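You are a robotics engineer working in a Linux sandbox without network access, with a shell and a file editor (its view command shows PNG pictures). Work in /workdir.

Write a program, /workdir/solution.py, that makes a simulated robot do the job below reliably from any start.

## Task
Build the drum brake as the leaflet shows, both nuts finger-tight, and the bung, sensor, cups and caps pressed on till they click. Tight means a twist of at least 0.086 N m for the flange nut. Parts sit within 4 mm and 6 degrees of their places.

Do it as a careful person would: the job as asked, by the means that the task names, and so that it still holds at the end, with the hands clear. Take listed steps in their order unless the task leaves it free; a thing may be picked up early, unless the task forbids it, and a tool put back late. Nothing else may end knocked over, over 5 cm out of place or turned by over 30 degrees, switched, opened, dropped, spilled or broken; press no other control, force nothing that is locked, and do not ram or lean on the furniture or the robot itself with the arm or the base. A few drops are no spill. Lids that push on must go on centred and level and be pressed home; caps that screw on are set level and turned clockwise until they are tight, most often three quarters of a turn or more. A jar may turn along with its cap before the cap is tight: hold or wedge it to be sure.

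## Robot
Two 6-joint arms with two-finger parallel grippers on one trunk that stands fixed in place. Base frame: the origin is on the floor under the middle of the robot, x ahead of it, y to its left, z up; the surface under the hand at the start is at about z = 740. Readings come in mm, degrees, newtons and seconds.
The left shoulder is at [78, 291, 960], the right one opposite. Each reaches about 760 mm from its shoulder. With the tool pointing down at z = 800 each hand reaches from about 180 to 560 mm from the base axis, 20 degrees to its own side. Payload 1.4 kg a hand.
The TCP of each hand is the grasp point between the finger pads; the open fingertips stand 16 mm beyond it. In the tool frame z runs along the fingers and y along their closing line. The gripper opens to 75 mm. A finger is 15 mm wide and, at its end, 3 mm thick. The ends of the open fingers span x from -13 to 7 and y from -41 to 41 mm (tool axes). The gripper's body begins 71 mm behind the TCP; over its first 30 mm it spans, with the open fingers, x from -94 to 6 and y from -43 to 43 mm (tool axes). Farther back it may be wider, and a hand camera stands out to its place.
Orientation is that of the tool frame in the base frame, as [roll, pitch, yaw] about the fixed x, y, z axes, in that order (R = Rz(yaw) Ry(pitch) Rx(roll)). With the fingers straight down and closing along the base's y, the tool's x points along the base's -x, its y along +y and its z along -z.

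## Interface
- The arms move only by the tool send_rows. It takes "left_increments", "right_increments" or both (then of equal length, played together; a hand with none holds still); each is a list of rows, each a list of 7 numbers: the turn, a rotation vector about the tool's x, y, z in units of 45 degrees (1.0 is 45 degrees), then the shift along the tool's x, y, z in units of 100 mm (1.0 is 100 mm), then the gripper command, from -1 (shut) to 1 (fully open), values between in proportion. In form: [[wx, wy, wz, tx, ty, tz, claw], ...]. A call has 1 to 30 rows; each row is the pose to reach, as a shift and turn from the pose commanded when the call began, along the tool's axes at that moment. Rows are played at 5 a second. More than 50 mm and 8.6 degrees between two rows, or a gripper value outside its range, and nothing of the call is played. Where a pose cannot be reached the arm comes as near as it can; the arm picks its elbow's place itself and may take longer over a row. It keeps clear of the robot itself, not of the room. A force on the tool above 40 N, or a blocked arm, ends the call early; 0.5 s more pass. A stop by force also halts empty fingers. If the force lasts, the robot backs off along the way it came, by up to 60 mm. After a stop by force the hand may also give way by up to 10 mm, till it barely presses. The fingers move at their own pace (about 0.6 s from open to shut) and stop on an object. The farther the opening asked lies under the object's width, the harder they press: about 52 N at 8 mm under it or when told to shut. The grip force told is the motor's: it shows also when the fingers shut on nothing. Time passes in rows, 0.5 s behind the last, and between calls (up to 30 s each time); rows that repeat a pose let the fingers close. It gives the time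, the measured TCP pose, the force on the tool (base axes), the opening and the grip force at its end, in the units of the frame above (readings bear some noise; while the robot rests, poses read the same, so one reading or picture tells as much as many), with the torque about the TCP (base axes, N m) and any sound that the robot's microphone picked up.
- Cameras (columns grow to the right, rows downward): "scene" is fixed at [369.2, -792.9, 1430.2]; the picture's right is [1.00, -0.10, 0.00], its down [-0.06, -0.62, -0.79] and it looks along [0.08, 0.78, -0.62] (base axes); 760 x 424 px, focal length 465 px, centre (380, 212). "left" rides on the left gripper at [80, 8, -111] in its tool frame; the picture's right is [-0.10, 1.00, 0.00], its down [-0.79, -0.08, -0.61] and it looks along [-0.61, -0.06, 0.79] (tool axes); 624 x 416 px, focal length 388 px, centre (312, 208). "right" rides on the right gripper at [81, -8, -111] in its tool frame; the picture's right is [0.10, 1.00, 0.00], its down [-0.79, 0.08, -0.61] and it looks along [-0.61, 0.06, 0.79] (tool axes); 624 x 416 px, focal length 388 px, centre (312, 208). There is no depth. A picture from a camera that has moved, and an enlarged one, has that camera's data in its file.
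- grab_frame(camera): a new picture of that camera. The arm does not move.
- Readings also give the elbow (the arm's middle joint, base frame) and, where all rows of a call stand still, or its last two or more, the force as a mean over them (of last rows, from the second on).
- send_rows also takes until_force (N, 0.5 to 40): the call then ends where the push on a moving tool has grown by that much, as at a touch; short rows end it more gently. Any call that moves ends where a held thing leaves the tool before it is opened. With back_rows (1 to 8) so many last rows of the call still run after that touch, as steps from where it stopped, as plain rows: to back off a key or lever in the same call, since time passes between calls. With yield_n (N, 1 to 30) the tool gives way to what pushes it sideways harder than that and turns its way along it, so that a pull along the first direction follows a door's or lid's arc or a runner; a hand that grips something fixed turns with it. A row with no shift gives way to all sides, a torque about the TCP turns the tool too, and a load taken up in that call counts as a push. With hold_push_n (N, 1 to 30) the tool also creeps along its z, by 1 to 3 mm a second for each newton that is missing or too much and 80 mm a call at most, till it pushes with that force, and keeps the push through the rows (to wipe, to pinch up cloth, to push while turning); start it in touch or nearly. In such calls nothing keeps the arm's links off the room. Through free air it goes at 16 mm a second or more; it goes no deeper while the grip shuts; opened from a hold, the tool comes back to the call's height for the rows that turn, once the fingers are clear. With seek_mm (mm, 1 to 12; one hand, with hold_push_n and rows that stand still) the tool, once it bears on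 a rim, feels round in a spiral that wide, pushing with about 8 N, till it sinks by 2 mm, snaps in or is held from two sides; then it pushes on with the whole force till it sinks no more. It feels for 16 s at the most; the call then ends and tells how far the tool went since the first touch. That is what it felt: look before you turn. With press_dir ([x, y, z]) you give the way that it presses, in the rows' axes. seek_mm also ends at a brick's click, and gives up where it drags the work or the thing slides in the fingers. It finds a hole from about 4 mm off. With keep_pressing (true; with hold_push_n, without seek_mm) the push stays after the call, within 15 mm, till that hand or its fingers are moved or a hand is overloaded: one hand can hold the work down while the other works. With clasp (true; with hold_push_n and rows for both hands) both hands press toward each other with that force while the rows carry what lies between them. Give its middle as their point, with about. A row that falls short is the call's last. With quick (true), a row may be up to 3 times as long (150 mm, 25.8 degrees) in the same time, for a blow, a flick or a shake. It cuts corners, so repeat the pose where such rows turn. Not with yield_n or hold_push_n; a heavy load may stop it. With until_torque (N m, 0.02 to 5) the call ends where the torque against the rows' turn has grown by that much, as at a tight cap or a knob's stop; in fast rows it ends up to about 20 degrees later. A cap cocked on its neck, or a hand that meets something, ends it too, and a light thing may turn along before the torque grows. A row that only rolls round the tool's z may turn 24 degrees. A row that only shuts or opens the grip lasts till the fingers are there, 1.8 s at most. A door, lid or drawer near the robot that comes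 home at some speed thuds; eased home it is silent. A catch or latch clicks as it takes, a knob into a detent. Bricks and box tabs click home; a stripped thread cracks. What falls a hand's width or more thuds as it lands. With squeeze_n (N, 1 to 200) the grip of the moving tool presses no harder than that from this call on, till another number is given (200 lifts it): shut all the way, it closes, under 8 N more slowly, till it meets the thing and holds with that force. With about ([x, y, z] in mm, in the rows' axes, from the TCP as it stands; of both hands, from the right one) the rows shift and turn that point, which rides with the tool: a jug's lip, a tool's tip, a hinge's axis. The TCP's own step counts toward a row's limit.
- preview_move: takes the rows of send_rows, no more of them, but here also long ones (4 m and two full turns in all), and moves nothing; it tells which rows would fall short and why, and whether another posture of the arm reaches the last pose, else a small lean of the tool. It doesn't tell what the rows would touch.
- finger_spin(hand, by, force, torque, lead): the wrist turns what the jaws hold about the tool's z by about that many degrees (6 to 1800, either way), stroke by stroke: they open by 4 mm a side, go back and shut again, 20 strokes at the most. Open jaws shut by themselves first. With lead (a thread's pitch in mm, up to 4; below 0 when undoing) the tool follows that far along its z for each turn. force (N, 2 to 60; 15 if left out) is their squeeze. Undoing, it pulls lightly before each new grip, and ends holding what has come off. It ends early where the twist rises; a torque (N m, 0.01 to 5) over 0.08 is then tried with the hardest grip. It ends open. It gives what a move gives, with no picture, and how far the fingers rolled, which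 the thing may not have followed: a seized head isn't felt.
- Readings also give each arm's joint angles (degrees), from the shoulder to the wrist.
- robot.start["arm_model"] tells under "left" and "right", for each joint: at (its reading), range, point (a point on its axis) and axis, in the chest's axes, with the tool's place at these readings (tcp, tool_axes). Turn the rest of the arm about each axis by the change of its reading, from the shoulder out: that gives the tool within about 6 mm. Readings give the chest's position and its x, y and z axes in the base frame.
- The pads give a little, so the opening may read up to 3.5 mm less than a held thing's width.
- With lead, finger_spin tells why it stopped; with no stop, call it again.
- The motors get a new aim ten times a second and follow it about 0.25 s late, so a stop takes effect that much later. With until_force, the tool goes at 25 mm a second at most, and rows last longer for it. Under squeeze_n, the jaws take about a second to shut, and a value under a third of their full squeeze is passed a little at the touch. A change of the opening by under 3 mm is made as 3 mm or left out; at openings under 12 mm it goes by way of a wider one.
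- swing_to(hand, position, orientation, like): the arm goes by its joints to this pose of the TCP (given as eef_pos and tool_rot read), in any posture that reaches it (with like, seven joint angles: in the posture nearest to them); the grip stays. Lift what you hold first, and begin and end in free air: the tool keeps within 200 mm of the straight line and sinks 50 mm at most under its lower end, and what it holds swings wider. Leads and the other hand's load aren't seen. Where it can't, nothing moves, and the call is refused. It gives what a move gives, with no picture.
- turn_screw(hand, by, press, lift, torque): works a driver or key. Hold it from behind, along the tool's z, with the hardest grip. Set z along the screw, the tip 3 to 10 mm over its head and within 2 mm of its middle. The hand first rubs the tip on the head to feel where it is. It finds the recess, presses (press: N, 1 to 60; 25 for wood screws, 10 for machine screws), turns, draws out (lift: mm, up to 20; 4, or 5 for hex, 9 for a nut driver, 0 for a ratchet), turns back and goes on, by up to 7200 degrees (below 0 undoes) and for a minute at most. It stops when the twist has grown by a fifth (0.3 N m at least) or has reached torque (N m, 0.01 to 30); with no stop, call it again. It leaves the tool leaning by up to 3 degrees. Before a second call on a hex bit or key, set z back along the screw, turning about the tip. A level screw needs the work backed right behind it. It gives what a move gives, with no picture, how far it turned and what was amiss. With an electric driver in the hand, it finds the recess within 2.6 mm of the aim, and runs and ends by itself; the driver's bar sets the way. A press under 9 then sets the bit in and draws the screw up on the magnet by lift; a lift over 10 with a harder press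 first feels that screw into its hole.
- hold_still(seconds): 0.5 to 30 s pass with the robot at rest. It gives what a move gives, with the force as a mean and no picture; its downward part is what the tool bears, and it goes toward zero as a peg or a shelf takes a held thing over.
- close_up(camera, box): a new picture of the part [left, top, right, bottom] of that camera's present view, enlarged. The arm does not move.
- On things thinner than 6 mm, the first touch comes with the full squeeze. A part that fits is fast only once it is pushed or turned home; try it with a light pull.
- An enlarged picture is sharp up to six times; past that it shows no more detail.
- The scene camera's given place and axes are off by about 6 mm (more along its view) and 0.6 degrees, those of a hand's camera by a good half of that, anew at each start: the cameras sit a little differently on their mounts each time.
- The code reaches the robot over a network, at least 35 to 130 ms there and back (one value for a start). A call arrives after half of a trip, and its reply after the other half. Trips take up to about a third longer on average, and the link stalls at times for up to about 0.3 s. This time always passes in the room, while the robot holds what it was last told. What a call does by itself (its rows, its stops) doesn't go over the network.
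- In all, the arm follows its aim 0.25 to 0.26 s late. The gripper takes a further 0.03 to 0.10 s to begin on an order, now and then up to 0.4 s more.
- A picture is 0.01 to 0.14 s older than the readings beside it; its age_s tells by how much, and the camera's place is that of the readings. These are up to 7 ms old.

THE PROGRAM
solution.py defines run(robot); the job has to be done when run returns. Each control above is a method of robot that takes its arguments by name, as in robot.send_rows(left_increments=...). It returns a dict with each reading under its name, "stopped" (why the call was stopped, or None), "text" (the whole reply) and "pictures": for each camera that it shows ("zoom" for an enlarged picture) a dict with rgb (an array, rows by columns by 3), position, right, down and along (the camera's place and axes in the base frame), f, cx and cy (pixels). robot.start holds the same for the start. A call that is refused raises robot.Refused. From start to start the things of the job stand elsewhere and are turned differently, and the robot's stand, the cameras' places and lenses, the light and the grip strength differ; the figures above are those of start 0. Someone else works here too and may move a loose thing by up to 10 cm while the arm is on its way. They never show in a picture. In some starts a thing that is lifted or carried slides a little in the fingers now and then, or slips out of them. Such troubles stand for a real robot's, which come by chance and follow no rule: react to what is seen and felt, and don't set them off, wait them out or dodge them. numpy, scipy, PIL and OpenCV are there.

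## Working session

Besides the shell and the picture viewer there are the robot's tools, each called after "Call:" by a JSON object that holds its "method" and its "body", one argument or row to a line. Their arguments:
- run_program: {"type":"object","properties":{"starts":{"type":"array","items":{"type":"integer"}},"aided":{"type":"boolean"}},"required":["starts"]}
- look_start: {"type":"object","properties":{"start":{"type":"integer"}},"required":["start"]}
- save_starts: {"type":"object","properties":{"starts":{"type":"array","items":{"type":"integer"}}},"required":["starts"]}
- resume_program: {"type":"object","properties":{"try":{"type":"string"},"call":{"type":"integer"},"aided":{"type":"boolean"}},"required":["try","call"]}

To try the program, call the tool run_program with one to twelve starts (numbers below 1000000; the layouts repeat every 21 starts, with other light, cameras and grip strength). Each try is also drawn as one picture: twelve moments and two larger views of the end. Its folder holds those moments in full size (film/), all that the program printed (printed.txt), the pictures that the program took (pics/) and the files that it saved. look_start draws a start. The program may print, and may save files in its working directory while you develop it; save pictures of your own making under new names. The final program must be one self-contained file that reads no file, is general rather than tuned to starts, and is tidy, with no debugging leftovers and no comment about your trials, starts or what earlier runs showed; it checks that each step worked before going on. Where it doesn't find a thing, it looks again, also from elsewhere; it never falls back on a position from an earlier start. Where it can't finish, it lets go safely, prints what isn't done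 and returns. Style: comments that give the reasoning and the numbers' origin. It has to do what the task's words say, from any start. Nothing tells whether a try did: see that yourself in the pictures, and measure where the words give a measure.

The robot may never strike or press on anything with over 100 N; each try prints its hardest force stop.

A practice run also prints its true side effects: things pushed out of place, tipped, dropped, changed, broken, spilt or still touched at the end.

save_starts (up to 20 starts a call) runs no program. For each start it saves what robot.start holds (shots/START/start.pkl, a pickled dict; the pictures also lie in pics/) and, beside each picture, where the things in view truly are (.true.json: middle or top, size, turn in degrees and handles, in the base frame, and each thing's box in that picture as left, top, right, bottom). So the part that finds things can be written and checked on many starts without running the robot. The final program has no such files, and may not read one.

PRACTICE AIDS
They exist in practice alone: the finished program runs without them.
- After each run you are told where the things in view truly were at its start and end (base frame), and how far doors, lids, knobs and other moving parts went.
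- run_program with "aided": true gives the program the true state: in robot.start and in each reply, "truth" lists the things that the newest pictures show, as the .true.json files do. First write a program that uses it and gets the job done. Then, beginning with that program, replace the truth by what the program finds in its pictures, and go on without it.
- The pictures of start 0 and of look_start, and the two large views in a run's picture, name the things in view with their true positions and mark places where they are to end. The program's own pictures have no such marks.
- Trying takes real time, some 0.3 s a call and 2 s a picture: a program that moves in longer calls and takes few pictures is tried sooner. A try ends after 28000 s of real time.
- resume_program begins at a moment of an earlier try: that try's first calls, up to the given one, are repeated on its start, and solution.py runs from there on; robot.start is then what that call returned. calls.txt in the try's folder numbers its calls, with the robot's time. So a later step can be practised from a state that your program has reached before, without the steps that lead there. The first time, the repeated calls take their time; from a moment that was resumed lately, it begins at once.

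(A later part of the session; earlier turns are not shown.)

```bash
cd /workdir/dev; cat src/40_arm.py
```

```text
# ---------------------------------------------------------------- what is believed, and how surely

class Belief:
    """One Kalman filter for the errors of both arms and of all things, which keep their estimates themselves."""

    def __init__(self):
        self.cov, self.members = np.zeros((0, 0)), []

    def join(self, member, cov):
        """Takes a member in and tells its rows."""
        self.members.append(member)
        self.cov = block_diag(self.cov, cov)
        return slice(len(self.cov) - len(cov), len(self.cov))

    def widen(self, rows, slope):
        """A slope by some rows as one by all of them."""
        full = np.zeros((len(slope), len(self.cov)))
        full[:, rows] = slope
        return full

    def learn(self, slope, step, before, after):
        """Passes on that a quantity with this slope has moved by a step, and its covariance from before to after."""
        gain = np.linalg.solve(before, slope @ self.cov).T
        for member in self.members:
            member.correct(gain[member.rows] @ step)
        self.cov -= gain @ (before - after) @ gain.T
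        self.cov = (self.cov + self.cov.T) / 2

    def tie(self, rows, slope, noise):
        """From now on these rows' error is what the slope makes of the present errors, plus noise."""
        self.cov[rows] = slope @ self.cov
        self.cov[:, rows] = self.cov @ slope.T
        self.cov[rows, rows] += noise


# ---------------------------------------------------------------- the arms
# The links' sizes come from robot.start["arm_model"] and from readings at many poses. Each arm turns about an upright
# axis; shoulder, elbow and wrist pitch work in that plane; then the wrist leans sideways and rolls.

AXES = dict(left=np.array([60.0, 300.0, 960.0]), right=np.array([60.0, -300.0, 960.0]))
UPPER_ARM, FOREARM, WRIST_LINK, SHOULDER_OUT = 264.0, 252.3, 74.0, 20.0
WRIST_TO_TOOL = turn(y=180) @ shift(44.3, 0, 166.3)
STRETCH = 511.0          # from shoulder to wrist; a straighter elbow no longer follows well
ROW_SHIFT, ROW_TURN = 42.0, 7.5   # a little under what one row may do
# The first joint's link trails its motor by this much, as pictures of the plate showed, and the others' by less.
BACKLASH = np.array([0.14, 0.04, 0.0, 0.0, 0.0, 0.0])
GIVE = 0.7               # mm that the aim lies beyond the reading for each newton that the tool presses with
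TOUCH = 9.0              # N; friction and the heaviest part's weight show as up to 7


class Mishap(Exception):
    """Something went wrong with a part, which has to be found and taken anew."""


def stance_of(side, pose):
    """A tool pose as the arm's azimuth, its wrist's distance out from and up from the shoulder, tilt, lean and roll."""
    wrist = pose @ inv(WRIST_TO_TOOL)
    x, y, z = wrist[:3, 3] - AXES[side]
    azimuth = np.degrees(np.arctan2(y, x))
    rot = turn(z=-azimuth) @ wrist
    tilt = -np.arctan2(rot[0, 2], rot[2, 2])
    return np.array([azimuth, np.hypot(x, y) - SHOULDER_OUT - WRIST_LINK * np.sin(tilt), z + WRIST_LINK * np.cos(tilt),
                     *np.degrees([tilt, np.arcsin(-rot[1, 2]), np.arctan2(rot[1, 0], rot[1, 1])])])


def pose_of(side, stance):
    azimuth, out, up, tilt, sideways, roll = stance
    return (shift(*AXES[side]) @ turn(z=azimuth) @ shift(SHOULDER_OUT + out, 0, up) @ turn(y=-tilt)
            @ shift(z=-WRIST_LINK) @ turn(x=sideways) @ turn(z=roll) @ WRIST_TO_TOOL)


def joints_of(stance):
    azimuth, out, up, tilt, sideways, roll = stance
    bend = np.arccos(np.clip((out ** 2 + up ** 2 - UPPER_ARM ** 2 - FOREARM ** 2) / (2 * UPPER_ARM * FOREARM), -1, 0.9995))
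    shoulder = np.arctan2(out, up) - np.arctan2(FOREARM * np.sin(bend), UPPER_ARM + FOREARM * np.cos(bend))
    shoulder, bend = np.degrees([shoulder, bend])
    return np.array([azimuth, shoulder, bend, 180 - tilt - shoulder - bend, sideways, roll])


def stance_at(joints):
    azimuth, shoulder, bend, pitch, sideways, roll = joints
    angles, links = np.radians([shoulder, shoulder + bend]), np.array([UPPER_ARM, FOREARM])
    return np.array([azimuth, links @ np.sin(angles), links @ np.cos(angles), 180 - shoulder - bend - pitch, sideways, roll])


def in_reach(stance, stretch=STRETCH):
    return np.r_[stance[0], min(stance[1], np.sqrt(max(stretch ** 2 - stance[2] ** 2, 0))), stance[2:]]


def between(first, last, step=ROW_SHIFT):
    """Poses along the straight way from one pose to another."""
    way, spin = last[:3, 3] - first[:3, 3], to_twist(inv(first) @ last)[3:]
    count = int(max(norm(way) / step, norm(spin) / ROW_TURN)) + 1
    return [shift(*way * share) @ first @ turn(*spin * share) for share in np.arange(1, count + 1) / count]


class Arm:
    """One arm. Its true joints are the readings plus slowly changing offsets plus the play of the moment."""

    def __init__(self, robot, side, belief):
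        self.robot, self.side, self.belief = robot, side, belief
        self.offset, self.play, self.bend = np.zeros(6), np.zeros(6), np.eye(4)
        # The task tells of 2 to 6 degrees at the hand; pictures of the plate put nearly all of it in the wrist.
        self.rows = belief.join(self, block_diag(spread(0.4, 1.0, 1.4, 2.5, 2, 3), spread(0.1, *[0.05] * 5),
                                                 spread(2, 1.5, 5, 0.3, 0.6, 0.3)))
        self.read(robot.start)
        self.command, self.claw, self.sounds = self.reading, 1.0, ""
        self.load, self.gripped = None, 0.0   # the thing in the fingers, and their opening when they took it
        data = robot.start["pictures"][side]
        camera = shift(*data["position"])
        camera[:3, :3] = Rotation.from_matrix(np.c_[data["right"], data["down"], data["along"]]).as_matrix()
        self.mount = inv(self.reading) @ camera
        self.calibrate(Picture(data, None))

    def correct(self, change):
        self.offset, self.play = self.offset + change[:6], self.play + change[6:12]
        self.bend = self.bend @ from_twist(change[12:])

    def read(self, reply):
        self.reading = shift(*reply[self.side + "_eef_pos"])
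        self.reading[:3, :3] = Rotation.from_euler("xyz", reply[self.side + "_tool_rot"], degrees=True).as_matrix()
        self.joints = joints_of(stance_of(self.side, self.reading))
        self.width, self.force = reply[self.side + "_width"], np.array(reply[self.side + "_force"])
        self.twist = -self.reading[:3, 2] @ reply[self.side + "_ft_torque"]   # against a clockwise roll

    def follow(self, reply):
        """Takes a reply's readings in. Whatever has moved is less sure than before."""
        before, was, force = self.joints, self.reading, self.force
        self.read(reply)
        self.sounds += str(reply.get("heard") or "")
        moved, far = self.joints - before, norm(self.reading[:3, 3] - was[:3, 3])
        far += 3 * norm(to_twist(inv(was) @ self.reading)[3:])
        kept = np.exp(-far / np.array([6, 6, 6, 30, 30, 6]))
        self.play = np.clip(self.play * np.where(BACKLASH > 0, 1, kept) - moved * (BACKLASH > 0),
                            -np.maximum(BACKLASH, np.abs(self.play)), np.maximum(BACKLASH, np.abs(self.play)))
        # A push bends the joints, by about 0.2 mm at the tool for each newton.
        bent = spread(0.01, 0.02, 0.03, 0.04, 0.02, 0) * max(norm(self.force - force) - 2, 0) ** 2
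        noise = block_diag(spread(0.03, 0.05, 0.05, 0.1, 0.1, 0.1) * far / 200,
                           spread(0.05, 0.03, 0.04, 0.08, 0.08, 0.1) * (1 - kept ** 2) + bent, np.zeros((6, 6)))
        self.belief.tie(self.rows, self.belief.widen(self.rows, np.diag(np.r_[[1] * 6, kept, [1] * 6])), noise)

    def tool_at(self, joints):
        return pose_of(self.side, stance_at(joints + self.offset + self.play)) @ self.bend

    @property
    def tool(self):
        """The tool's true pose, as far as it is known."""
        return self.tool_at(self.joints)

    @property
    def camera(self):
        return self.tool @ self.mount

    def slope(self):
        """How the tool's true pose changes with the filter's errors."""
        back = inv(self.tool)
        by_joint = np.array([to_twist(back @ self.tool_at(self.joints + step)) / 0.01 for step in 0.01 * np.eye(6)]).T
        return self.belief.widen(self.rows, np.c_[by_joint, by_joint, np.eye(6)])

    def stance_for(self, goal):
        """The stance that will be read when the tool truly is at the goal; longer than the arm if that is too far."""
        stance = stance_of(self.side, goal @ inv(self.bend))
        joints = joints_of(stance)
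        return stance + stance_at(joints - self.offset) - stance_at(joints)

    def strain(self, goal, short=0):
        """How awkward a true pose is for the arm: small in the middle of its ranges, infinite beyond them, unless it
        may fall so far short."""
        stance = self.stance_for(goal)
        _, _, bend, pitch, sideways, roll = joints_of(stance)
        stretch = norm(stance[1:3])
        # The wrist pitches to 88 degrees from a line that is 14 degrees off the forearm's, and rolls to 118.
        if stretch > STRETCH + short or bend > 140 or abs(pitch - 14) > 82 or abs(sideways) > 70 or abs(roll) > 112:
            return np.inf
        return (max(stretch - 470, 0) / 25) ** 2 + 2 * max(stretch - STRETCH, 0) + (roll / 90) ** 2 + (sideways / 40) ** 2

    def act(self, control, aim=None, **arguments):
        """Calls one of the robot's moves. Tells why it stopped, if it didn't get to its aim."""
        try:
            reply = control(**arguments)
        except self.robot.Refused as refusal:
            raise Mishap(f"a move was refused: {refusal}") from None
        self.follow(reply)
        stopped = reply["stopped"] or ("out of reach" if "out of reach" in reply["text"] else None)
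        self.command = self.reading if stopped else shift(*-GIVE * self.force) @ self.reading if aim is None else aim
        if self.load and self.width < 0.5 * self.gripped:
            self.load = None
            raise Mishap("it has slipped out of the fingers")
        return stopped

    def send(self, commands, **options):
        """Plays commanded poses, with more rows between them where one wouldn't do."""
        if not options.get("quick"):
            commands = [pose for first, last in zip([self.command] + commands, commands) for pose in between(first, last)]
        for first in range(0, len(commands), 30):
            some = commands[first:first + 30]
            steps = [to_twist(inv(self.command) @ pose) for pose in some]
            options[self.side + "_increments"] = [[*map(float, np.r_[step[3:] / 45, step[:3] / 100, self.claw])] for step in steps]
            stopped = self.act(self.robot.send_rows, some[-1], **options)
            if stopped:
                return stopped
        return None

    def set_width(self, width):
        """Sets the opening that goes with the next rows."""
        self.claw = float(np.clip(width / 37.5 - 1, -1, 1))

    def open_to(self, width):
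        self.set_width(width)
        self.send([self.command])

    def aim_for(self, goal):
        """The command for a true pose, as a step from the present one, so that the present sag is made up for."""
        way = joints_of(self.stance_for(goal)) - self.joints - self.play
        slack = (BACKLASH * np.sign(way) + self.play) * np.minimum(np.abs(way) / 0.05, 1) * (BACKLASH > 0)
        wanted = pose_of(self.side, stance_at(self.joints + way + slack))
        aim = shift(*(wanted[:3, 3] - self.reading[:3, 3])) @ self.command
        aim[:3, :3] = wanted[:3, :3] @ self.reading[:3, :3].T @ self.command[:3, :3]
        return pose_of(self.side, in_reach(stance_of(self.side, aim), STRETCH + 4))

    def steady(self, goal, within, point=(0, 0, 0)):
        """The same goal for a point of the tool, without turning if it is only by so little: the wrist sticks most."""
        if norm(to_twist(inv(self.tool) @ goal)[3:]) > within:
            return goal
        return shift(*apply(goal, point) - apply(self.tool, point)) @ self.tool

    def glide(self, goal, step=ROW_SHIFT, **options):
        """Goes straight to a true pose."""
        return self.send(between(self.command, self.aim_for(goal), step), **options)

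    def settle(self, goal, across=1.0, up=1.0):
        """Nudges the tool to a true pose. The joints stick and slip, so that full steps would only swing round it."""
        for share in (0.8, 0.6, 0.6, 0.5, 0.5):
            miss, spin = (goal - self.tool)[:3, 3], to_twist(inv(self.tool) @ goal)[3:]
            if norm(miss[:2]) < across and abs(miss[2]) < up and norm(spin) < 1.5 or norm(self.force) > TOUCH:
                break
            self.glide(shift(*share * miss) @ self.tool @ turn(*share * spin * (norm(spin) > 1.5)))

    def wriggle(self, goal, radius, rows, twist=0.0, about=None):
        """Goes to a true pose in dying circles, which free the joints of their friction and let a bevel find its way."""
        first, last = self.command, self.aim_for(goal)
        pivot = last[:3, 3] if about is None else last[:3, 3] + about - goal[:3, 3]
        commands = []
        for row in range(1, rows + 1):
            size, angle = min(2 * (1 - row / rows), 1), 2.2 * row
            drop = (first[2, 3] - last[2, 3]) * max(1 - 1.5 * row / rows, 0)
            commands.append(shift(*pivot + (size * radius * np.cos(angle), size * radius * np.sin(angle), drop))
                            @ turn(z=size * twist * np.sin(1.5 * row)) @ shift(*-pivot) @ last)
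        return self.send(commands)

    def press(self, most=37.0):
        """Presses down till a click is heard, then eases off. The robot stops at 40 N; push fits take up to 30."""
        start = self.command
        while "snap" not in self.sounds and self.force[2] < most and start[2, 3] - self.command[2, 3] < 50:
            # The soft arm also pushes sideways, which would jam the part: give way to that.
            step = np.r_[0.2 * self.force[:2], -np.clip(0.5 * (most - self.force[2]), 2, 7)]
            if self.send(between(self.command, shift(*step) @ self.command, 2.5)):
                break
        self.ease(start)
        return "snap" in self.sounds

    def ease(self, above=None):
        """Takes the push off the tool, on the way back to a command from before the push."""
        above = self.command if above is None else above
        for _ in range(5):
            if abs(self.force[2]) < 3.5:
                break
            aim = above.copy()
            aim[2, 3] = self.command[2, 3] + 0.75 * self.force[2]
            self.send(between(self.command, aim, 6))

    def travel(self, goal):
        """Goes to a true pose over the plate's pins, and higher if something is in the way. Tells whether it got there."""
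        for clear in (FLOOR + 55, FLOOR + 85):
            if not self.send(self.way_over(goal, clear)) or norm((goal - self.tool)[:3, 3]) < 15:
                return True
        return False

    def way_over(self, goal, clear):
        """Commands that go up, over and down, with the hand and its load above the given height on the way over."""
        body = np.r_[hand_shape(75).corners, apply(self.load.pose, self.load.kind.shape.corners) if self.load else np.zeros((0, 3))]

        def raised(stance):
            return in_reach(stance + (0, 0, max(clear - apply(pose_of(self.side, stance), body)[:, 2].min(), 0), 0, 0, 0))

        def drawn_in(stance):
            return stance - (0, max(norm(pose_of(self.side, stance)[:2, 3] - AXES[self.side][:2]) - 550, 0), 0, 0, 0, 0)

        first, last = stance_of(self.side, self.command), in_reach(self.stance_for(goal))
        corners = [raised(first), raised(last)]
        # The leaflet stands behind the plate: a wide swing keeps well inside of it.
        if abs(first[0] - last[0]) > 8:
            corners[1:1] = [drawn_in(stance) for stance in corners]
        way = [raised(a + (b - a) * share) for a, b in zip(corners, corners[1:])
               for share in np.linspace(0, 1, 2 + int(np.abs((b - a) / (3, 36, 36, 5, 6, 6)).max()))]
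        # Repeated poses keep the arm, which follows a quarter of a second late, from cutting the two corners.
        return [pose_of(self.side, stance) for stance in way[:1] + way + way[-1:] + [last]]

    def picture(self, box=None):
        reply = (self.robot.grab_frame(camera=self.side) if box is None
                 else self.robot.close_up(camera=self.side, box=[float(edge) for edge in box]))
        return Picture(next(iter(reply["pictures"].values())), self.white)

    def picture_of(self, points):
        """A picture that is enlarged round these points, but not beyond the detail that the shapes are true to."""
        pixels, size = self.lens.project(apply(inv(self.camera), points)), self.lens.size
        low, high = np.clip(pixels.min(0) - 20, 0, size), np.clip(pixels.max(0) + 20, 0, size)
        half = size / 2 * max(((high - low) / size).max(), 0.4)
        middle = np.clip((low + high) / 2, half, size - half)
        return self.picture([*middle - half, *middle + half] if half[0] < 0.4 * size[0] else None)

    def hand(self):
        """The hand as its camera sees it."""
        return hand_shape(round(self.width, 1)).at(inv(self.mount))

    def calibrate(self, picture):
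        """Finds the camera's true place from the open fingers, and its colour cast from the table."""
        colours = picture.rgb[picture.covered(self.hand()) == 0]
        bright = colours.sum(1, dtype=int)
        self.white = picture.white = np.median(colours[bright > 0.8 * np.percentile(bright, 90)], 0)
        self.lens = picture
        cov = carry(self.mount) @ spread(3, 3, 3, 0.35, 0.35, 0.35) @ carry(self.mount).T
        fit = fit_shape(picture, hand_shape(round(self.width, 1)), inv(self.mount), cov)
        if fit and fit.quality > 0.5:
            self.mount = inv(fit.pose)
```

```bash
cd /workdir/dev; cat src/30_vision.py; cat build.py rec.py ed.py rm.py; ls; nproc; free -m
```

```text
# ---------------------------------------------------------------- seeing a shape in a picture

class Picture:
    """One picture, for things given in its camera's frame. White is the table's colour as this camera shows it."""

    def __init__(self, data, white):
        self.rgb, self.white = np.asarray(data["rgb"]), white
        self.focal, self.centre = data["f"], np.array([data["cx"], data["cy"]]) - 0.5
        self.size = np.array(self.rgb.shape[1::-1])
        self.layers = {}

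    def project(self, points):
        return points[..., :2] / np.maximum(points[..., 2:], 1.0) * self.focal + self.centre

    def rays(self, pixels):
        return np.insert((np.asarray(pixels, float) - self.centre) / self.focal, 2, 1.0, -1)

    def holds(self, pixels, margin=0):
        return ((pixels > margin) & (pixels < self.size - 1 - margin)).all(-1)

    def layer(self, key, make):
        if key not in self.layers:
            self.layers[key] = make()
        return self.layers[key]

    def smooth(self, blur):
        return self.layer(("smooth", blur), lambda: cv2.GaussianBlur(self.rgb.astype(np.float32), (0, 0), blur))

    def slopes(self, blur):
        """The colours' relative change across the blur's width, to the right and downwards."""
        return self.layer(("slopes", blur), lambda: [
            cv2.Sobel(np.log(self.smooth(blur) + 25), -1, *way, scale=blur / 4) for way in ((1, 0), (0, 1))])

    def likeness(self, paint):
        """How much each pixel looks like a paint, from 0 to 1. Shadows change the brightness far more than the hue."""
        def make():
            wanted = np.log(np.add(COLOURS[paint], 8) / np.add(COLOURS["table"], 8))
            miss = self.layer("log", lambda: np.log((self.smooth(0.7) + 8) / (self.white + 8))) - wanted
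            bright = miss.mean(2)
            hue = norm(miss - bright[..., None]) / TOLERANCES.get(paint, 0.025 + 0.27 * norm(wanted - wanted.mean()))
            return np.exp(-0.5 * (hue ** 2 + (bright / (2 if paint == "metal" else 0.45)) ** 2)).astype(np.float32)
        return self.layer(paint, make)

    def covered(self, shape):
        """The pixels that a shape covers."""
        mask = np.zeros(self.rgb.shape[:2], np.uint8)
        for triangle in np.clip(self.project(shape.triangles), -9000, 9000).round().astype(np.int32):
            cv2.fillConvexPoly(mask, triangle, 1)
        return mask


def sample(layer, pixels):
    """A layer's values at rows of pixels."""
    return cv2.remap(layer, pixels.astype(np.float32), None, cv2.INTER_LINEAR, borderMode=cv2.BORDER_REPLICATE)


def first_hit(picture, solid, pixels, ground):
    """Depth and paint of the nearest face behind each pixel; the ground's paint where there is none."""
    tri = solid.triangles
    keep = ((np.cross(tri[:, 1] - tri[:, 0], tri[:, 2] - tri[:, 0]) * tri[:, 0]).sum(1) < -1e-6) & (tri[..., 2].min(1) > 5)
    tri, paints = tri[keep], solid.paints[keep]
    corner = picture.project(tri)
    low, high = corner.min(1), corner.max(1)
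    # Pair each triangle with the pixels in its range of columns, then weed the pairs out.
    order = np.argsort(pixels[:, 0])
    first, last = (np.searchsorted(pixels[order, 0], side[:, 0]) for side in (low, high))
    face = np.repeat(np.arange(len(tri)), last - first)
    point = order[np.arange(len(face)) + np.repeat(last - np.cumsum(last - first), last - first)]
    keep = (pixels[point, 1] >= low[face, 1]) & (pixels[point, 1] <= high[face, 1])
    face, point = face[keep], point[keep]
    away = corner[face] - pixels[point, None]
    b, c = np.roll(away, -1, 1), np.roll(away, -2, 1)
    share = b[..., 0] * c[..., 1] - b[..., 1] * c[..., 0]
    share /= share.sum(1, keepdims=True) - 1e-12
    keep = (share > -1e-6).all(1)
    face, point = face[keep], point[keep]
    found = 1 / (share[keep] / tri[face, :, 2]).sum(1)
    order = np.argsort(-found)
    depth, paint = np.full(len(pixels), 1e6), np.full(len(pixels), PAINTS.index(ground))
    depth[point[order]], paint[point[order]] = found[order], paints[face[order]]
    return depth, paint


class Edges:
    """Points along the edges of a shape that a picture should show, with the colour step expected across each."""

    def __init__(self, picture, shape, pose, others=None, most=500, ground="table"):
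        seen = shape.at(pose)
        facing = (seen.normals * seen.lines[:, :1]).sum(-1)
        ends = picture.project(seen.lines)
        length = norm(ends[:, 1] - ends[:, 0])
        length *= (facing[:, 0] * facing[:, 1] <= 0) & (seen.lines[..., 2].min(1) > 20) & picture.holds(ends, -100).any(1)
        total = np.cumsum(length)
        self.gap = max(2.0, total[-1] / most)
        marks = np.arange(self.gap / 2, total[-1], self.gap)
        line = np.searchsorted(total, marks)
        along = seen.lines[line, 1] - seen.lines[line, 0]
        points = seen.lines[line, 1] - ((total[line] - marks) / length[line])[:, None] * along
        pixels = picture.project(points)
        normals = unit(ends[line, 1] - ends[line, 0])[:, ::-1] * (1, -1)
        depth, paint = (a.reshape(3, -1) for a in first_hit(
            picture, seen if others is None else seen + others,
            np.concatenate([pixels - 1.2 * normals, pixels + 1.2 * normals, pixels]), ground))
        keep = picture.holds(pixels, 3) & (depth[2] > points[:, 2] - 0.4)
        if shape.paints[0] != PAINTS.index("finger"):
            keep &= (paint[:2] != PAINTS.index("finger")).all(0)
        self.picture, self.pixels, self.normals = picture, pixels[keep], normals[keep]
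        self.points, self.tangents = apply(inv(pose), points[keep]), unit(along[keep]) @ pose[:3, :3]
        self.paints = paint[:2, keep].T
        # The colours that tell are its own and the ground's.
        own = np.isin(self.paints, shape.paints) & (np.abs(depth[:2] - points[:, 2]) < 4).T[keep]
        self.telling = own | (self.paints == PAINTS.index(ground))
        colours = np.log(PALETTE[self.paints] + 20)
        step = colours[:, 1] - colours[:, 0]
        self.steps = unit(step) * ((norm(step) > 0.6) & (self.paints != PAINTS.index("metal")).all(1))[:, None]

    def __len__(self):
        return len(self.points)

    def search(self, reach, blur):
        """The best few edge crossings within reach of each point: their offsets (pixels) and strengths (0 to 1)."""
        strides = np.arange(-int(reach / blur) - 2, int(reach / blur) + 3) * blur
        grid = self.pixels[:, None] + strides[:, None] * self.normals[:, None]
        along = self.normals[:, None, ::-1] * (1.5 * blur, -1.5 * blur)
        colour = sum(sample(self.picture.smooth(blur), grid + k * along) for k in (-1, 0, 1)) / 3
        slope = (colour[:, 2:] - colour[:, :-2]) / (colour[:, 1:-1] + 25)
        score = np.where(self.steps.any(1)[:, None], (slope * self.steps[:, None]).sum(-1), norm(slope))
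        before, here, after = score[:, :-2], score[:, 1:-1], score[:, 2:]
        offset = strides[2:-2] + blur * np.clip((before - after) / (2 * (before - 2 * here + after) - 1e-9), -0.5, 0.5)
        # Grain gives slopes of about 0.02, the weakest true edges 0.05, most of them 0.2 and more.
        strength = np.where((here > before) & (here >= after) & (here > 0.02), here ** 2 / (here ** 2 + 0.1 ** 2), 0)
        best = np.argsort(-strength, 1)[:, :5]
        self.offset, self.strength = (np.take_along_axis(a, best, 1) for a in (offset, strength))

    def slope(self, pose):
        """How the points move across their edges, in pixels, with a twist of the pose."""
        points = apply(pose, self.points)
        pull = np.c_[self.normals, -(self.normals * points[:, :2]).sum(1) / points[:, 2]] * self.picture.focal / points[:, 2:]
        pull = pull @ pose[:3, :3]
        return np.c_[pull, np.cross(self.points, pull) * np.pi / 180]

    def match(self, pose, sigma):
        """How far each point lies from its likely crossing at this pose, and how sure that is."""
        moved = ((self.picture.project(apply(pose, self.points)) - self.pixels) * self.normals).sum(1)
        miss = self.offset - moved[:, None]
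        weight = self.strength * np.exp(-0.5 * (miss / sigma) ** 2)
        total = weight.sum(1)
        return (weight * miss).sum(1) / (total + 1e-9), total / (total + 0.15)

    def agreement(self, picture, poses, blur, count, hidden=None):
        """For each of many poses, how well so many of the points meet the edges and colours that they should."""
        chosen = np.linspace(0, len(self), min(count, len(self)), endpoint=False).astype(int)
        turned = poses[:, :3, :3].transpose(0, 2, 1).astype(np.float32)
        points = self.points[chosen].astype(np.float32) @ turned + poses[:, None, :3, 3].astype(np.float32)
        pixels = picture.project(points)
        ways = unit(picture.project(points + self.tangents[chosen].astype(np.float32) @ turned) - pixels)
        right, down = (sample(layer, pixels) for layer in picture.slopes(blur))
        across, along = right * ways[..., 1:] - down * ways[..., :1], right * ways[..., :1] + down * ways[..., 1:]
        steps = self.steps[chosen]
        score = np.where(steps.any(1), (across * steps).sum(-1), norm(across)) - 0.7 * norm(along)
        score = np.maximum(score / (np.abs(score) + 0.12), -0.2)
        for side, sign in enumerate((-2.0, 2.0)):
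            paints, telling = self.paints[chosen, side], self.telling[chosen, side]
            for paint in set(paints[telling]):
                some = telling & (paints == paint)
                beside = pixels[:, some] + ways[:, some, ::-1] * (sign, -sign)
                score[:, some] += 0.5 * (sample(picture.likeness(PAINTS[paint]), beside) - 0.5)
        seen = picture.holds(pixels, 2)
        if hidden is not None:
            seen &= sample(hidden, pixels) == 0
        return (score * seen).sum(1) / np.maximum(seen.sum(1), 0.8 * len(chosen))


@dataclass
class Fit:
    pose: np.ndarray
    information: np.ndarray   # about a twist of the pose, from this picture alone
    quality: float            # the share of the edges that were found
    length: float             # of the edges in view, in pixels


# Fixed draws from a normal distribution, to try out the poses that an estimate leaves open.
DRAWS = np.random.default_rng(0).standard_normal((1500, 6))


def fit_shape(picture, shape, pose, cov, others=None, ground="table"):
    """Fits a shape's edges to a picture, starting from a pose with a covariance. None if it is out of sight."""
    prior, stiffness = pose, np.linalg.inv(cov)
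    edges = Edges(picture, shape, pose, others, ground=ground)
    if len(edges) < 12:
        return None
    slope = edges.slope(pose)
    doubt = np.sqrt((slope @ cov * slope).sum(1).mean())
    # Where neighbouring edges could be mistaken for each other, first try many poses, in ever finer rounds.
    best, root, scale = np.zeros((1, 6)), np.linalg.cholesky(cov), 1.4
    while doubt * scale > 2:
        tries = best[np.arange(len(DRAWS)) % len(best)] + scale * DRAWS
        blur = float(np.clip(np.round(doubt * scale / 6), 1, 4))
        score = edges.agreement(picture, prior @ from_twists(tries @ root.T), blur, 70) - 0.004 * (tries ** 2).sum(1)
        best, scale = tries[np.argsort(-score)[:6]], scale / 3
        pose = prior @ from_twist(root @ best[0])
    for reach in (5, 3):
        if reach == 3 or pose is not prior:
            edges = Edges(picture, shape, pose, others, ground=ground)
        if len(edges) < 12:
            return None
        edges.search(1.5 * reach, 1.0)
        for sigma in np.geomspace(reach / 2, 0.9, 5):
            (miss, weight), slope = edges.match(pose, sigma), edges.slope(pose)
            # Points that lie closer than 16 pixels share their errors.
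            weight = weight * min(edges.gap / 16, 1) / sigma ** 2
            information = slope.T @ (slope * weight[:, None])
            pose = pose @ from_twist(np.linalg.solve(
                information + stiffness, slope.T @ (weight * miss) - stiffness @ to_twist(inv(prior) @ pose)))
    return Fit(pose, information, edges.match(pose, 1.0)[1].mean(), len(edges) * edges.gap)


@lru_cache(maxsize=None)
def outline_from(kind, way, ground):
    """A kind's edges as they show from a direction in its own frame."""
    along = -unit(np.array(way, float))
    right = unit(np.cross(along, (0.6, 0.8, 0.01)))
    pose = shift(z=400)
    pose[:3, :3] = right, np.cross(along, right), along
    blank = Picture(dict(rgb=np.zeros((416, 624, 0)), f=600.0, cx=312, cy=208), None)
    return Edges(blank, kind.shape, pose, None, 200, ground)


def propose(picture, camera, kind, rest, ground, wanted, hidden, most):
    """The likeliest poses of a part that rests like so on some level, over the wanted pixels."""
    spot = apply(rest, kind.spot or (0, 0, kind.shape.corners[:, 2].mean()))
    size = norm((apply(rest, kind.shape.corners) - spot)[:, :2]).max()
    pixel = (camera[2, 3] - spot[2]) / picture.focal
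    # The steps shift its edges by no more than the blur's width.
    blur = 3 if kind is DISH else 2 if size > 20 else 1
    stride = blur + 1
    period = 360 if lean(rest) % 180 > 1 else 360 / kind.symmetry if kind.symmetry else 1
    yaws = np.linspace(0, period, int(np.ceil(np.radians(period) * size / pixel / (2 * stride))), endpoint=False)
    # Only the places where its colour shows best are tried.
    colour = picture.likeness(kind.paint) * (1 - picture.likeness("table")) * (hidden == 0)
    colour = cv2.blur(colour, (int(14 / pixel) | 1,) * 2) * wanted
    if kind.paint == "metal" and ground == "table":   # next to no colour at all, so the open table around it has to tell
        around = cv2.blur(np.maximum(picture.likeness("table"), hidden * 0.6), (int(50 / pixel) | 1,) * 2)
        colour *= around > 0.35
    colour = colour[::stride, ::stride]
    pixels = np.argwhere(colour > 0.03)[np.argsort(-colour[colour > 0.03])][:120000 // len(yaws), ::-1] * stride
    rays = picture.rays(pixels) @ camera[:3, :3].T
    places = camera[:3, 3] + rays * (spot[2] - camera[2, 3]) / rays[:, 2:]
    if not len(places):
        return []
    turned = np.array([turn(z=yaw) @ shift(*-spot[:2]) @ rest for yaw in yaws])
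    place, yaw = np.divmod(np.arange(len(places) * len(yaws)), len(yaws))
    # A few points weed out most poses; the rest get more.
    for count, share in ((10, 0.05), (60, 1.0)):
        poses = turned[yaw]
        poses[:, :2, 3] += places[place, :2]
        ways = np.round(2.5 * unit(((camera[:3, 3] - poses[:, :3, 3])[:, None] @ poses[:, :3, :3])[:, 0])).astype(int)
        keys, score = ways @ (100, 10, 1), np.zeros(len(poses))
        for key in np.unique(keys):
            group = np.flatnonzero(keys == key)
            edges = outline_from(kind, tuple(ways[group[0]]), ground)
            for some in np.array_split(group, len(group) * count // 50000 + 1):
                score[some] = edges.agreement(picture, inv(camera) @ poses[some], blur, count, hidden)
        best = np.argsort(-score)[:int(len(score) * share) + 300]
        place, yaw, poses, score = place[best], yaw[best], poses[best], score[best]
    found = []
    while len(score) and len(found) < most and score[0] > 0.15:
        found.append(poses[0].copy())
        apart = norm(places[place, :2] - places[place[0], :2]) > min(size, 15)
        place, poses, score = place[apart], poses[apart], score[apart]
    return found
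"""build.py [tail.py]  -> solution.py (src/*.py + optional dev tail)"""
import glob,sys
text=''.join(open(f).read() for f in sorted(glob.glob('/workdir/dev/src/*.py')))
open('/workdir/dev/sol.py','w').write(text)
if len(sys.argv)>1:
    if sys.argv[1]!='final':
        for t in sys.argv[1:]: text+='\n\n'+open('/workdir/dev/'+t).read()
    open('/workdir/solution.py','w').write(text)
print(len(text.split('\n')),'lines')
import pickle as _pk, time as _time
class Rec:
    """dev only: records every reply"""
    def __init__(s,robot):
        s.robot=robot; s.start=robot.start; s.Refused=robot.Refused; s.n=0; s.t=0; s.f=open('rec.pkl','wb'); s.put('start',{},robot.start)
    def put(s,name,kw,r):
        r=dict(r)
        if r.get('pictures'): r['pictures']={k:dict(p,rgb=cv2.imencode('.png',p['rgb'])[1].tobytes()) for k,p in r['pictures'].items()}
        _pk.dump((name,kw,r),s.f); s.f.flush()
    def __getattr__(s,name):
        def call(**kw):
            r=getattr(s.robot,name)(**kw); s.n+=1; s.last=r; s.t=r.get("time_s",s.t); s.put(name,kw,r); return r
        return call
def sub(f,a,b,n=1):
    s=open(f).read(); assert s.count(a)>=1,(f,a)
    assert n!=1 or s.count(a)==1,(f,a,s.count(a))
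    open(f,'w').write(s.replace(a,b))
def span(f,a,b,new):
    s=open(f).read(); i=s.index(a); j=s.index(b,i) if b else len(s); open(f,'w').write(s[:i]+new+s[j:])
G,K,V,A,S,P,J=['/workdir/dev/src/'+x+'.py' for x in('10_geo','20_parts','30_vision','40_arm','50_scene','60_plan','70_job')]
import sys,os,glob,pickle,types,tempfile,resource,time,numpy as np,cv2
run,start=30,5; d=glob.glob('/workdir/runs/%03d_start%d'%(run,start))[0]
f=open(d+'/rec.pkl','rb')
class Done(BaseException): pass
def nxt():
    n,k,r=pickle.load(f)
    if r.get('pictures'): r['pictures']={k:dict(p,rgb=cv2.imdecode(np.frombuffer(p['rgb'],np.uint8),1)) for k,p in r['pictures'].items()}
    return n,k,r
os.chdir(tempfile.mkdtemp())
class Rb:
    start=nxt()[2]
    class Refused(Exception): pass
    def __getattr__(s,name):
        def call(**k):
            if m._G['robot'].n>260: raise Done
            n,_,r=nxt(); return r
        return call
rss=lambda:resource.getrusage(0).ru_maxrss/1e3
m=types.ModuleType('solution'); sys.modules['solution']=m
exec(compile(open(d+'/solution.py').read(),'s','exec'),m.__dict__); print('import',rss())
T={}
def wrap(o,name):
    g=getattr(o,name)
    def h(*a,**k):
        b=rss(); t=time.process_time(); r=g(*a,**k); T[name]=T.get(name,0)+time.process_time()-t
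        if rss()>b+12: print(name,m._G['robot'].n,b,'->',rss(),getattr(a[2],'name','') if len(a)>2 else '')
        return r
    setattr(o,name,h)
for n in ('propose','fit_shape','first_hit','plan_move','outline_from'): wrap(m,n)
wrap(m.Edges,'agreement')
try: m.run(Rb())
except Done: pass
print(rss(),T,time.process_time())
ba0.py
build.py
c6.py
d1.py
d2.py
d3.py
d4.py
d5.py
d6.py
d7.py
d8.py
d9.py
dv.py
e1.py
e2.py
e3.py
e4.py
e5.py
e6.py
ed.py
f1.py
f2.py
fitdev.py
geo.py
j1.py
j2.py
j3.py
j4.py
j5.py
k1.py
k2.py
k3.py
k4.py
k5.py
l1.py
lg.py
m_fix.py
m_shoe.py
m_shoe2.py
m_small.py
m_spr.py
m_tray.py
mk.sh
opt.py
ov.py
p1.py
p2.py
p3.py
p4.py
p5.py
plt.py
pm.py
rec.py
replay.py
rj.py
rk.py
rm.py
rp.py
s1.py
sol.py
src
src_bak30
t.py
t1.py
u.py
x1.py
x2.py
x3.py
xlib.py
2
               total        used        free      shared  buff/cache   available
Mem:            3984         364        3231          13         620        3619
Swap:              0           0           0
```

```bash
cd /workdir/dev; for s in 0 5 9; do grep -E "^===== True|PRINT" /workdir/runs/030_start$s/log.txt | cut -c1-110 | tr '\n' ' ' | sed 's/===== True \[array(//g; s/)\]//g; s/  */ /g'; echo; echo; done; grep -B1 -E "send . .* w[0-9]+\.[0-9]" /workdir/runs/030_start5/log.txt | grep OFF | head -40; cat lg.py; cat p5.py | head -40
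```

```text
[ 0.6, -0.4, 0.1, -0.7, -1.1, -0.0] [-0.0, 0.0, -0.3, -0.4, 0.0, -0.2] [ 0.3, -0.1, 0.6, 0.1, 0.3, 0.5] [ 3.2, -2.4, 6.4, -0.7, 7.7, 0.8] [ 0.7, 0.2, 0.4, 0.1, 0.1, -0.1] [0.5, 0.0, 0.6, 0.0, 0.0, 0.2] [ 0.8, -0.1, 0.1, 0.5, -0.9, 0.5] [ 0.4, 0.0, 0.9, -0.5, -0.5, -23.0] PRINT 350 flange nut: it has slipped out of the fingers [ 0.2, 0.3, 0.8, -0.1, -1.4, 153.4] [-0.3, 0.6, -0.3, -5.0, -0.1, -0.5] [-0.9, 1.3, -0.0, 4.1, 4.3, 2.2] [-0.1, 0.8, -1.1, 0.2, 0.5, -0.1] [ 0.1, -0.1, -0.2, -0.5, -0.1, 0.1] [ 0.4, 0.4, 0.7, -0.6, -0.1, 0.0] [ 0.4, -0.6, 1.4, 1.1, 0.9, 0.2] [ 2.1, 0.5, -0.4, -0.3, 0.2, 0.1] [ 1.3, -0.2, 0.6, 0.3, -1.3, -0.3] [ 0.6, -0.2, 0.7, 0.6, 1.0, -0.1] [ 0.9, -0.2, -0.0, -0.7, -1.2, -0.1] [ 1.2, -0.2, 0.7, -2.4, -2.6, 1.7] 

[ 0.5, -0.3, 0.4, -0.9, -1.4, 0.0] [ 0.3, -0.1, -0.2, -1.4, -1.4, 0.0] [ 0.4, 0.4, 0.9, 0.1, -0.0, 0.6] [-0.0, -0.2, -0.4, 0.4, 0.0, 0.1] [ 0.8, -0.2, 0.6, -0.1, 0.0, 0.5] [ 0.8, -0.2, 0.4, 0.2, 0.0, 0.3] [ 0.5, 0.7, 0.7, -0.0, 0.4, -0.0] [ 0.4, -0.2, 0.1, -1.2, -0.5, -26.7] [ -0.2, 0.4, 0.8, -1.5, -0.6, 159.1] [ 0.1, 1.2, -0.3, -2.4, 0.3, -0.4] [ 1.3, -1.9, -1.8, -3.8, -1.0, -1.6] [-0.2, -0.3, 0.3, 0.5, -0.0, 0.1] [ 0.3, 1.1, -0.3, 1.2, -0.2, -0.3] [ 0.8, 0.4, 0.9, -0.7, -0.1, 0.2] [ 0.3, 0.1, 1.3, 1.3, -0.1, -0.1] [ 2.0, -0.3, -0.8, 0.9, 0.3, 0.3] [ 1.5, -0.8, 0.6, 0.4, -1.4, 0.1] [ 1.7, -0.6, 0.5, 0.4, 0.7, -0.6] [ 2.2, 0.9, -0.2, -0.1, -0.2, -0.2] [ 0.9, -0.5, -0.5, -0.7, -0.9, -0.3] 

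[ 0.6, -0.3, 0.1, -0.5, -1.2, -0.1] [ 0.0, -0.0, 0.0, -1.9, -3.0, 0.9] [ 0.2, -0.2, 0.5, 0.1, -0.2, 0.5] [-0.0, -0.3, -0.6, 0.4, -1.0, -0.2] [-0.1, 0.6, 0.5, 0.1, 0.2, -0.2] PRINT 172 trailing shoe: it isn't where it was seen [ 0.7, -0.2, 0.5, 0.1, -0.1, 0.3] [ 0.0, 0.3, -0.0, 0.0, -0.8, 0.3] [ 0.3, -0.1, 0.9, -0.8, -0.3, 37.6] [ 0.1, 0.5, 1.0, 0.7, -1.1, 95.0] [-0.2, 0.4, -0.1, -4.9, 0.9, 0.5] [ 0.6, -2.1, -0.5, 2.8, -0.7, -1.8] [ 0.0, -0.5, 0.0, -0.1, -0.2, 0.9] [-0.0, -0.3, -0.2, -0.2, -0.1, 0.6] [-0.5, -0.4, 0.9, -0.6, -0.1, -0.7] [ 0.6, -0.1, 0.9, 1.3, -0.3, 0.1] [ 1.2, 1.1, -0.3, 0.1, 0.6, 0.8] [ 0.7, -0.2, 0.4, 0.3, -1.5, 0.2] [ 0.7, -0.2, 0.4, 0.2, 0.2, 0.7] [ 1.2, -0.2, 0.0, 0.4, -0.6, 0.3] [ 1.4, 0.4, 0.2, 0.8, -0.7, -0.2] 

      OFF [ 0.1 -0.2  5.2 -0.1 -0.6  0.0]
      OFF [ 0.4 -0.2  0.2 -0.2 -0.8  0.2]
      OFF [ 1.0 -0.5  2.2 -0.0  0.3 -0.1]
      OFF [ 0.8 -0.4 -1.9 -0.1  0.2 -0.0]
      OFF [ 0.4  0.2  0.3 -0.0 -0.2  0.7]
      OFF [ 0.4  0.2  1.2 -0.1 -0.1  0.7]
      OFF [-0.7  0.0  0.1 -0.3  0.4 -0.3]
      OFF [ 0.7 -0.8  1.3 -0.4 -0.4  0.1]
      OFF [ 0.8 -0.2  1.4 -0.4 -0.4  0.1]
      OFF [ 0.8  0.0  0.4  0.5 -0.1  0.2]
      OFF [ 0.7 -0.2  0.6  0.5 -0.1  0.2]
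      OFF [0.4 0.5 1.3 0.1 0.2 0.1]
      OFF [ 2.1 -0.6  5.8 -0.8 -1.9  0.9]
      OFF [ 1.9 -0.4  6.2 -0.7 -1.7  0.8]
      OFF [ 0.6  0.0  5.8 -0.6  0.3 -4.9]
      OFF [  0.6   0.1   4.7  -0.6  -0.0 -19.3]
      OFF [  0.6  -0.0   3.6  -0.7  -0.3 -19.7]
      OFF [  0.6  -0.1   2.3  -0.9  -0.4 -19.3]
      OFF [  0.6  -0.1   1.0  -1.1  -0.3 -18.6]
      OFF [  0.4  -0.2   0.5  -1.3  -0.4 -20.0]
      OFF [  0.4  -0.2  -0.0  -1.3  -0.4 -22.6]
      OFF [ 1.3 -2.5  5.3 -1.2 -1.8 -0.3]
      OFF [ 0.4 -1.3  4.8  0.2 -1.5 -4.6]
      OFF [  0.4  -1.1   3.3   0.7  -1.4 -21.4]
      OFF [  0.3  -1.1   2.6   0.7  -1.3 -20.9]
      OFF [  0.3  -1.1   1.7   0.6  -1.2 -20.9]
      OFF [  0.4  -1.1   0.8   0.6  -1.2 -20.6]
      OFF [  0.4  -1.1   0.6   0.6  -1.2 -20.6]
      OFF [  0.4  -1.1   0.5   0.6  -1.2 -21.2]
      OFF [  0.3  -1.0   0.2   0.6  -1.2 -20.5]
      OFF [  0.4  -1.0  -0.0   0.6  -1.2 -20.6]
      OFF [  0.3  -1.0  -0.1   0.6  -1.2 -21.4]
      OFF [  0.3  -0.9  -0.2   0.5  -1.3 -20.8]
      OFF [  0.4  -0.9  -0.2   0.5  -1.3 -21.2]
      OFF [ 0.1  2.2  0.2 -1.2  1.2 -0.0]
      OFF [ 1.0 -0.1  1.6  0.0  0.4 -0.2]
      OFF [ 0.5 -0.6  5.8  0.1 -0.3  0.0]
      OFF [ 0.2 -1.0 -0.2 -0.0 -0.3  0.1]
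      OFF [-0.2 -0.0  2.8  1.1 -0.0 -0.4]
      OFF [ 0.5  1.4 -0.4  1.6 -0.4 -0.2]
"""lg.py RUN START [from_step [to_step]] [-v]: condensed log"""
import sys,glob,re
v='-v' in sys.argv; a=[x for x in sys.argv[1:] if x!='-v']
d=glob.glob('/workdir/runs/%03d_start%s'%(int(a[0]),a[1]))[0]
lo=int(a[2]) if len(a)>2 else -1; hi=int(a[3]) if len(a)>3 else (lo if len(a)>2 else 99); step=-1
for l in open(d+'/log.txt'):
    m=re.match(r'===== (\d+) ',l)
    if m: step=int(m[1])
    if not lo<=step<=hi: continue
    l=re.sub(r' +',' ',l.rstrip()).replace('[ ','[')
    l=re.sub(r'STOP stopped in (row \d+) \(\w+ hand\): (the force on the tool|the) ',r'STOP \1 ',l); l=re.sub(r'; the commanded pose.*?(?= \{|$)','',l)
    if v or re.search(r'=====|plan|PRINT|FOUND|TEXT|STOP|Error|OFF|wriggle',l): print(l[:260 if 'TEXT' in l else 170])
# plan all parts on the detected layouts
from d1 import *
K={k.name:k for k in STEPS+[TRAY]}
for s in map(int,sys.argv[1:]):
    ch,P=pickle.load(open('/tmp/d7_%d.pkl'%s,'rb'))
    class Rb: start=dec(records(11,s)[0][2])
    sc=Scene(Rb); sc.plate=sc.add(PLATE,P,*[1]*6)
    for n,p,a in ch: sc.add(K[n],p,*[1]*6)
    t0=time.time(); line=''
    for k in STEPS:
        for seat in k.seats:
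            ts=[t for t in sc.things if t.kind is k and t.seat is None]
            if not ts: line+=' |'+k.name[:5]+' missing'; continue
            goal=P@shift(*seat)@shift(z=k.drop)
            t1=time.time()
            p,t=min(((plan_step(sc,t,goal),t) for t in ts),key=lambda x:x[0].cost if x[0] else 99)
            line+=' |'+k.name.split()[-1 if 'spring ' in k.name or 'cap' in k.name else 0][:5]
            if p and p.goal is not goal:
                line+=' %s%d>'%(p.arm.side[0],round(180-lean(p.grasp.tool))); t.pose=p.goal; p=plan_step(sc,t,goal)
            if p:
                b=stance_of(p.arm.side,goal@p.last@p.grasp.tool)
                line+=' %s%d c%.1f'%(p.arm.side[0],round(180-lean(p.grasp.tool)),p.cost)+('!' if p.goal is not goal else '')
            else: line+=' NONE(%d,%d,%d)'%(*t.pose[:2,3],heading(t.pose))
            if time.time()-t1>5: line+=' [%ds]'%(time.time()-t1)
            t.pose=P@shift(*seat); t.seat=seat
    print(s,'%.0fs'%(time.time()-t0),line,flush=True)
```

```bash
cd /workdir/dev; python3 lg.py 30 0 3 3 -v | cut -c1-200; ls /workdir/runs/030_start0 | grep -v "^o_" | grep -v "^ck_"; grep -i -E "cylinder" /workdir/runs/030_start0/*.txt | grep -v log.txt | head
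```

```text
===== 3 wheel cylinder
plan wheel cylinder [466.5 297.0 740.0] 175 0 left cost 5.2 lean 23 w26 in 0 out 0 (array([4.5, -22.8, 69.5]), array([17.3, -15.7, 107.4])) (46, 46)
134 travel l by [-6.4 272.5 -5.1] miss [-1.0 -0.4 -0.2] 1.1 f[-0.2 -0.4 0.3] w46.0
 see wheel cyli q0.77 moved [-6.7 2.9 -3.8 -0.3 -0.5 0.2]
136 glide l by [-1.3 -5.2 -35.7] miss [1.2 0.5 0.3] 0.2 f[-0.9 -0.5 1.4] w46.0
 see wheel cyli q0.75 moved [0.7 0.5 -0.7 -0.1 0.1 0.1]
138 glide l by [-0.7 -0.1 -26.0] miss [-2.0 -0.7 -0.0] 0.1 f[-0.6 -0.2 0.7] w46.0 {'until_force': 9.0}
139 glide l by [1.6 0.5 -0.4] miss [0.5 0.1 -0.3] 0.2 f[-1.7 -0.6 0.9] w46.0
140 send l [461.4 297.9 773.9] r67 tw0.02 f[-0.2 0.2 2.8] w25.1
141 glide l by [0.0 0.0 40.0] miss [-1.6 2.1 -6.0] 1.1 f[-0.2 -0.3 -4.0] w25.1
 see wheel cyli q0.79 moved [0.1 -0.8 -0.6 1.1 -0.1 -0.4]
143 travel l by [152.9 -266.5 16.8] miss [-4.4 3.4 -3.9] 2.0 f[-0.3 1.2 -1.7] w25.1
 see backing pl q0.76 moved [-5.0 2.2 -4.1 -0.1 1.2 -0.0]
 see wheel cyli q0.75 moved [1.4 -0.3 -3.7 -0.2 -1.1 -0.1]
 OFF [0.7 1.9 19.9 1.4 -1.0 0.0]
145 glide l by [-0.0 -1.0 -9.9] miss [1.6 -0.5 3.3] 0.7 f[-4.9 1.3 3.4] w25.1
 see backing pl q0.53 moved [5.8 -3.7 2.7 -0.3 -1.5 -0.0]
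 see wheel cyli q0.72
 OFF [-3.7 2.6 8.5 -0.7 1.0 0.0]
147 wriggle l by [3.0 -3.1 -7.6] miss [5.0 -2.7 4.9] 1.8 f[0.3 1.1 5.1] w25.1
 see backing pl q0.49 moved [4.8 -2.2 2.3 -0.2 -1.2 0.0]
 see wheel cyli q0.74
 OFF [1.2 -1.5 2.2 -1.0 -0.2 -0.1]
149 glide l by [-1.0 0.9 -0.2] miss [2.4 -1.4 1.8] 1.0 f[2.4 0.4 3.6] w25.1 {'until_force': 12}
150 wriggle l by [-2.4 1.4 -5.8] miss [3.7 -1.7 5.3] 0.9 f[1.8 0.8 6.9] w25.1
 see backing pl q0.44 moved [2.7 -0.4 0.7 -0.1 -0.6 -0.2]
 see wheel cyli q0.75
 OFF [1.6 -1.5 1.8 -0.6 -0.4 0.2]
152 wriggle l by [-1.3 1.2 -3.8] miss [1.1 -1.5 3.0] 1.1 f[-2.0 2.4 6.6] w25.1
 see backing pl q0.62 moved [0.9 -1.3 1.2 -0.3 -0.3 -0.0]
 see wheel cyli q0.75
 OFF [0.8 -0.7 -0.5 -0.3 -0.4 0.1]
154 send l [613.8 32.6 809.1] r106 tw-0.00 f[-0.5 2.2 4.5] w25.1
155 send l [615.1 32.3 811.0] r106 tw-0.00 f[2.5 -0.4 1.6] w25.1
 see backing pl q0.47 moved [2.5 0.2 0.8 -0.1 -0.6 -0.1]
 see wheel cyli q0.76
 OFF [1.3 -1.3 2.7 0.0 -0.8 0.2]
157 send l [612.6 35.4 807.6] r106 tw0.05 f[3.4 -1.6 -1.7] w46.0
158 glide l by [0.0 0.0 45.0] miss [-3.7 1.3 -4.1] 0.1 f[3.1 -0.4 -0.9] w46.0
 see backing pl q0.08
 see wheel cyli q0.79 moved [3.5 -1.3 6.7 -0.8 8.4 0.7]
 OFF [3.2 -2.4 6.4 -0.7 7.7 0.8]
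===== True [array([3.2, -2.4, 6.4, -0.7, 7.7, 0.8])]
#### ckpt call 159 step 4 t 328.0 cpu 113
calls.txt
film
film.png
log.txt
pics
printed.txt
rec.pkl
solution.py
```

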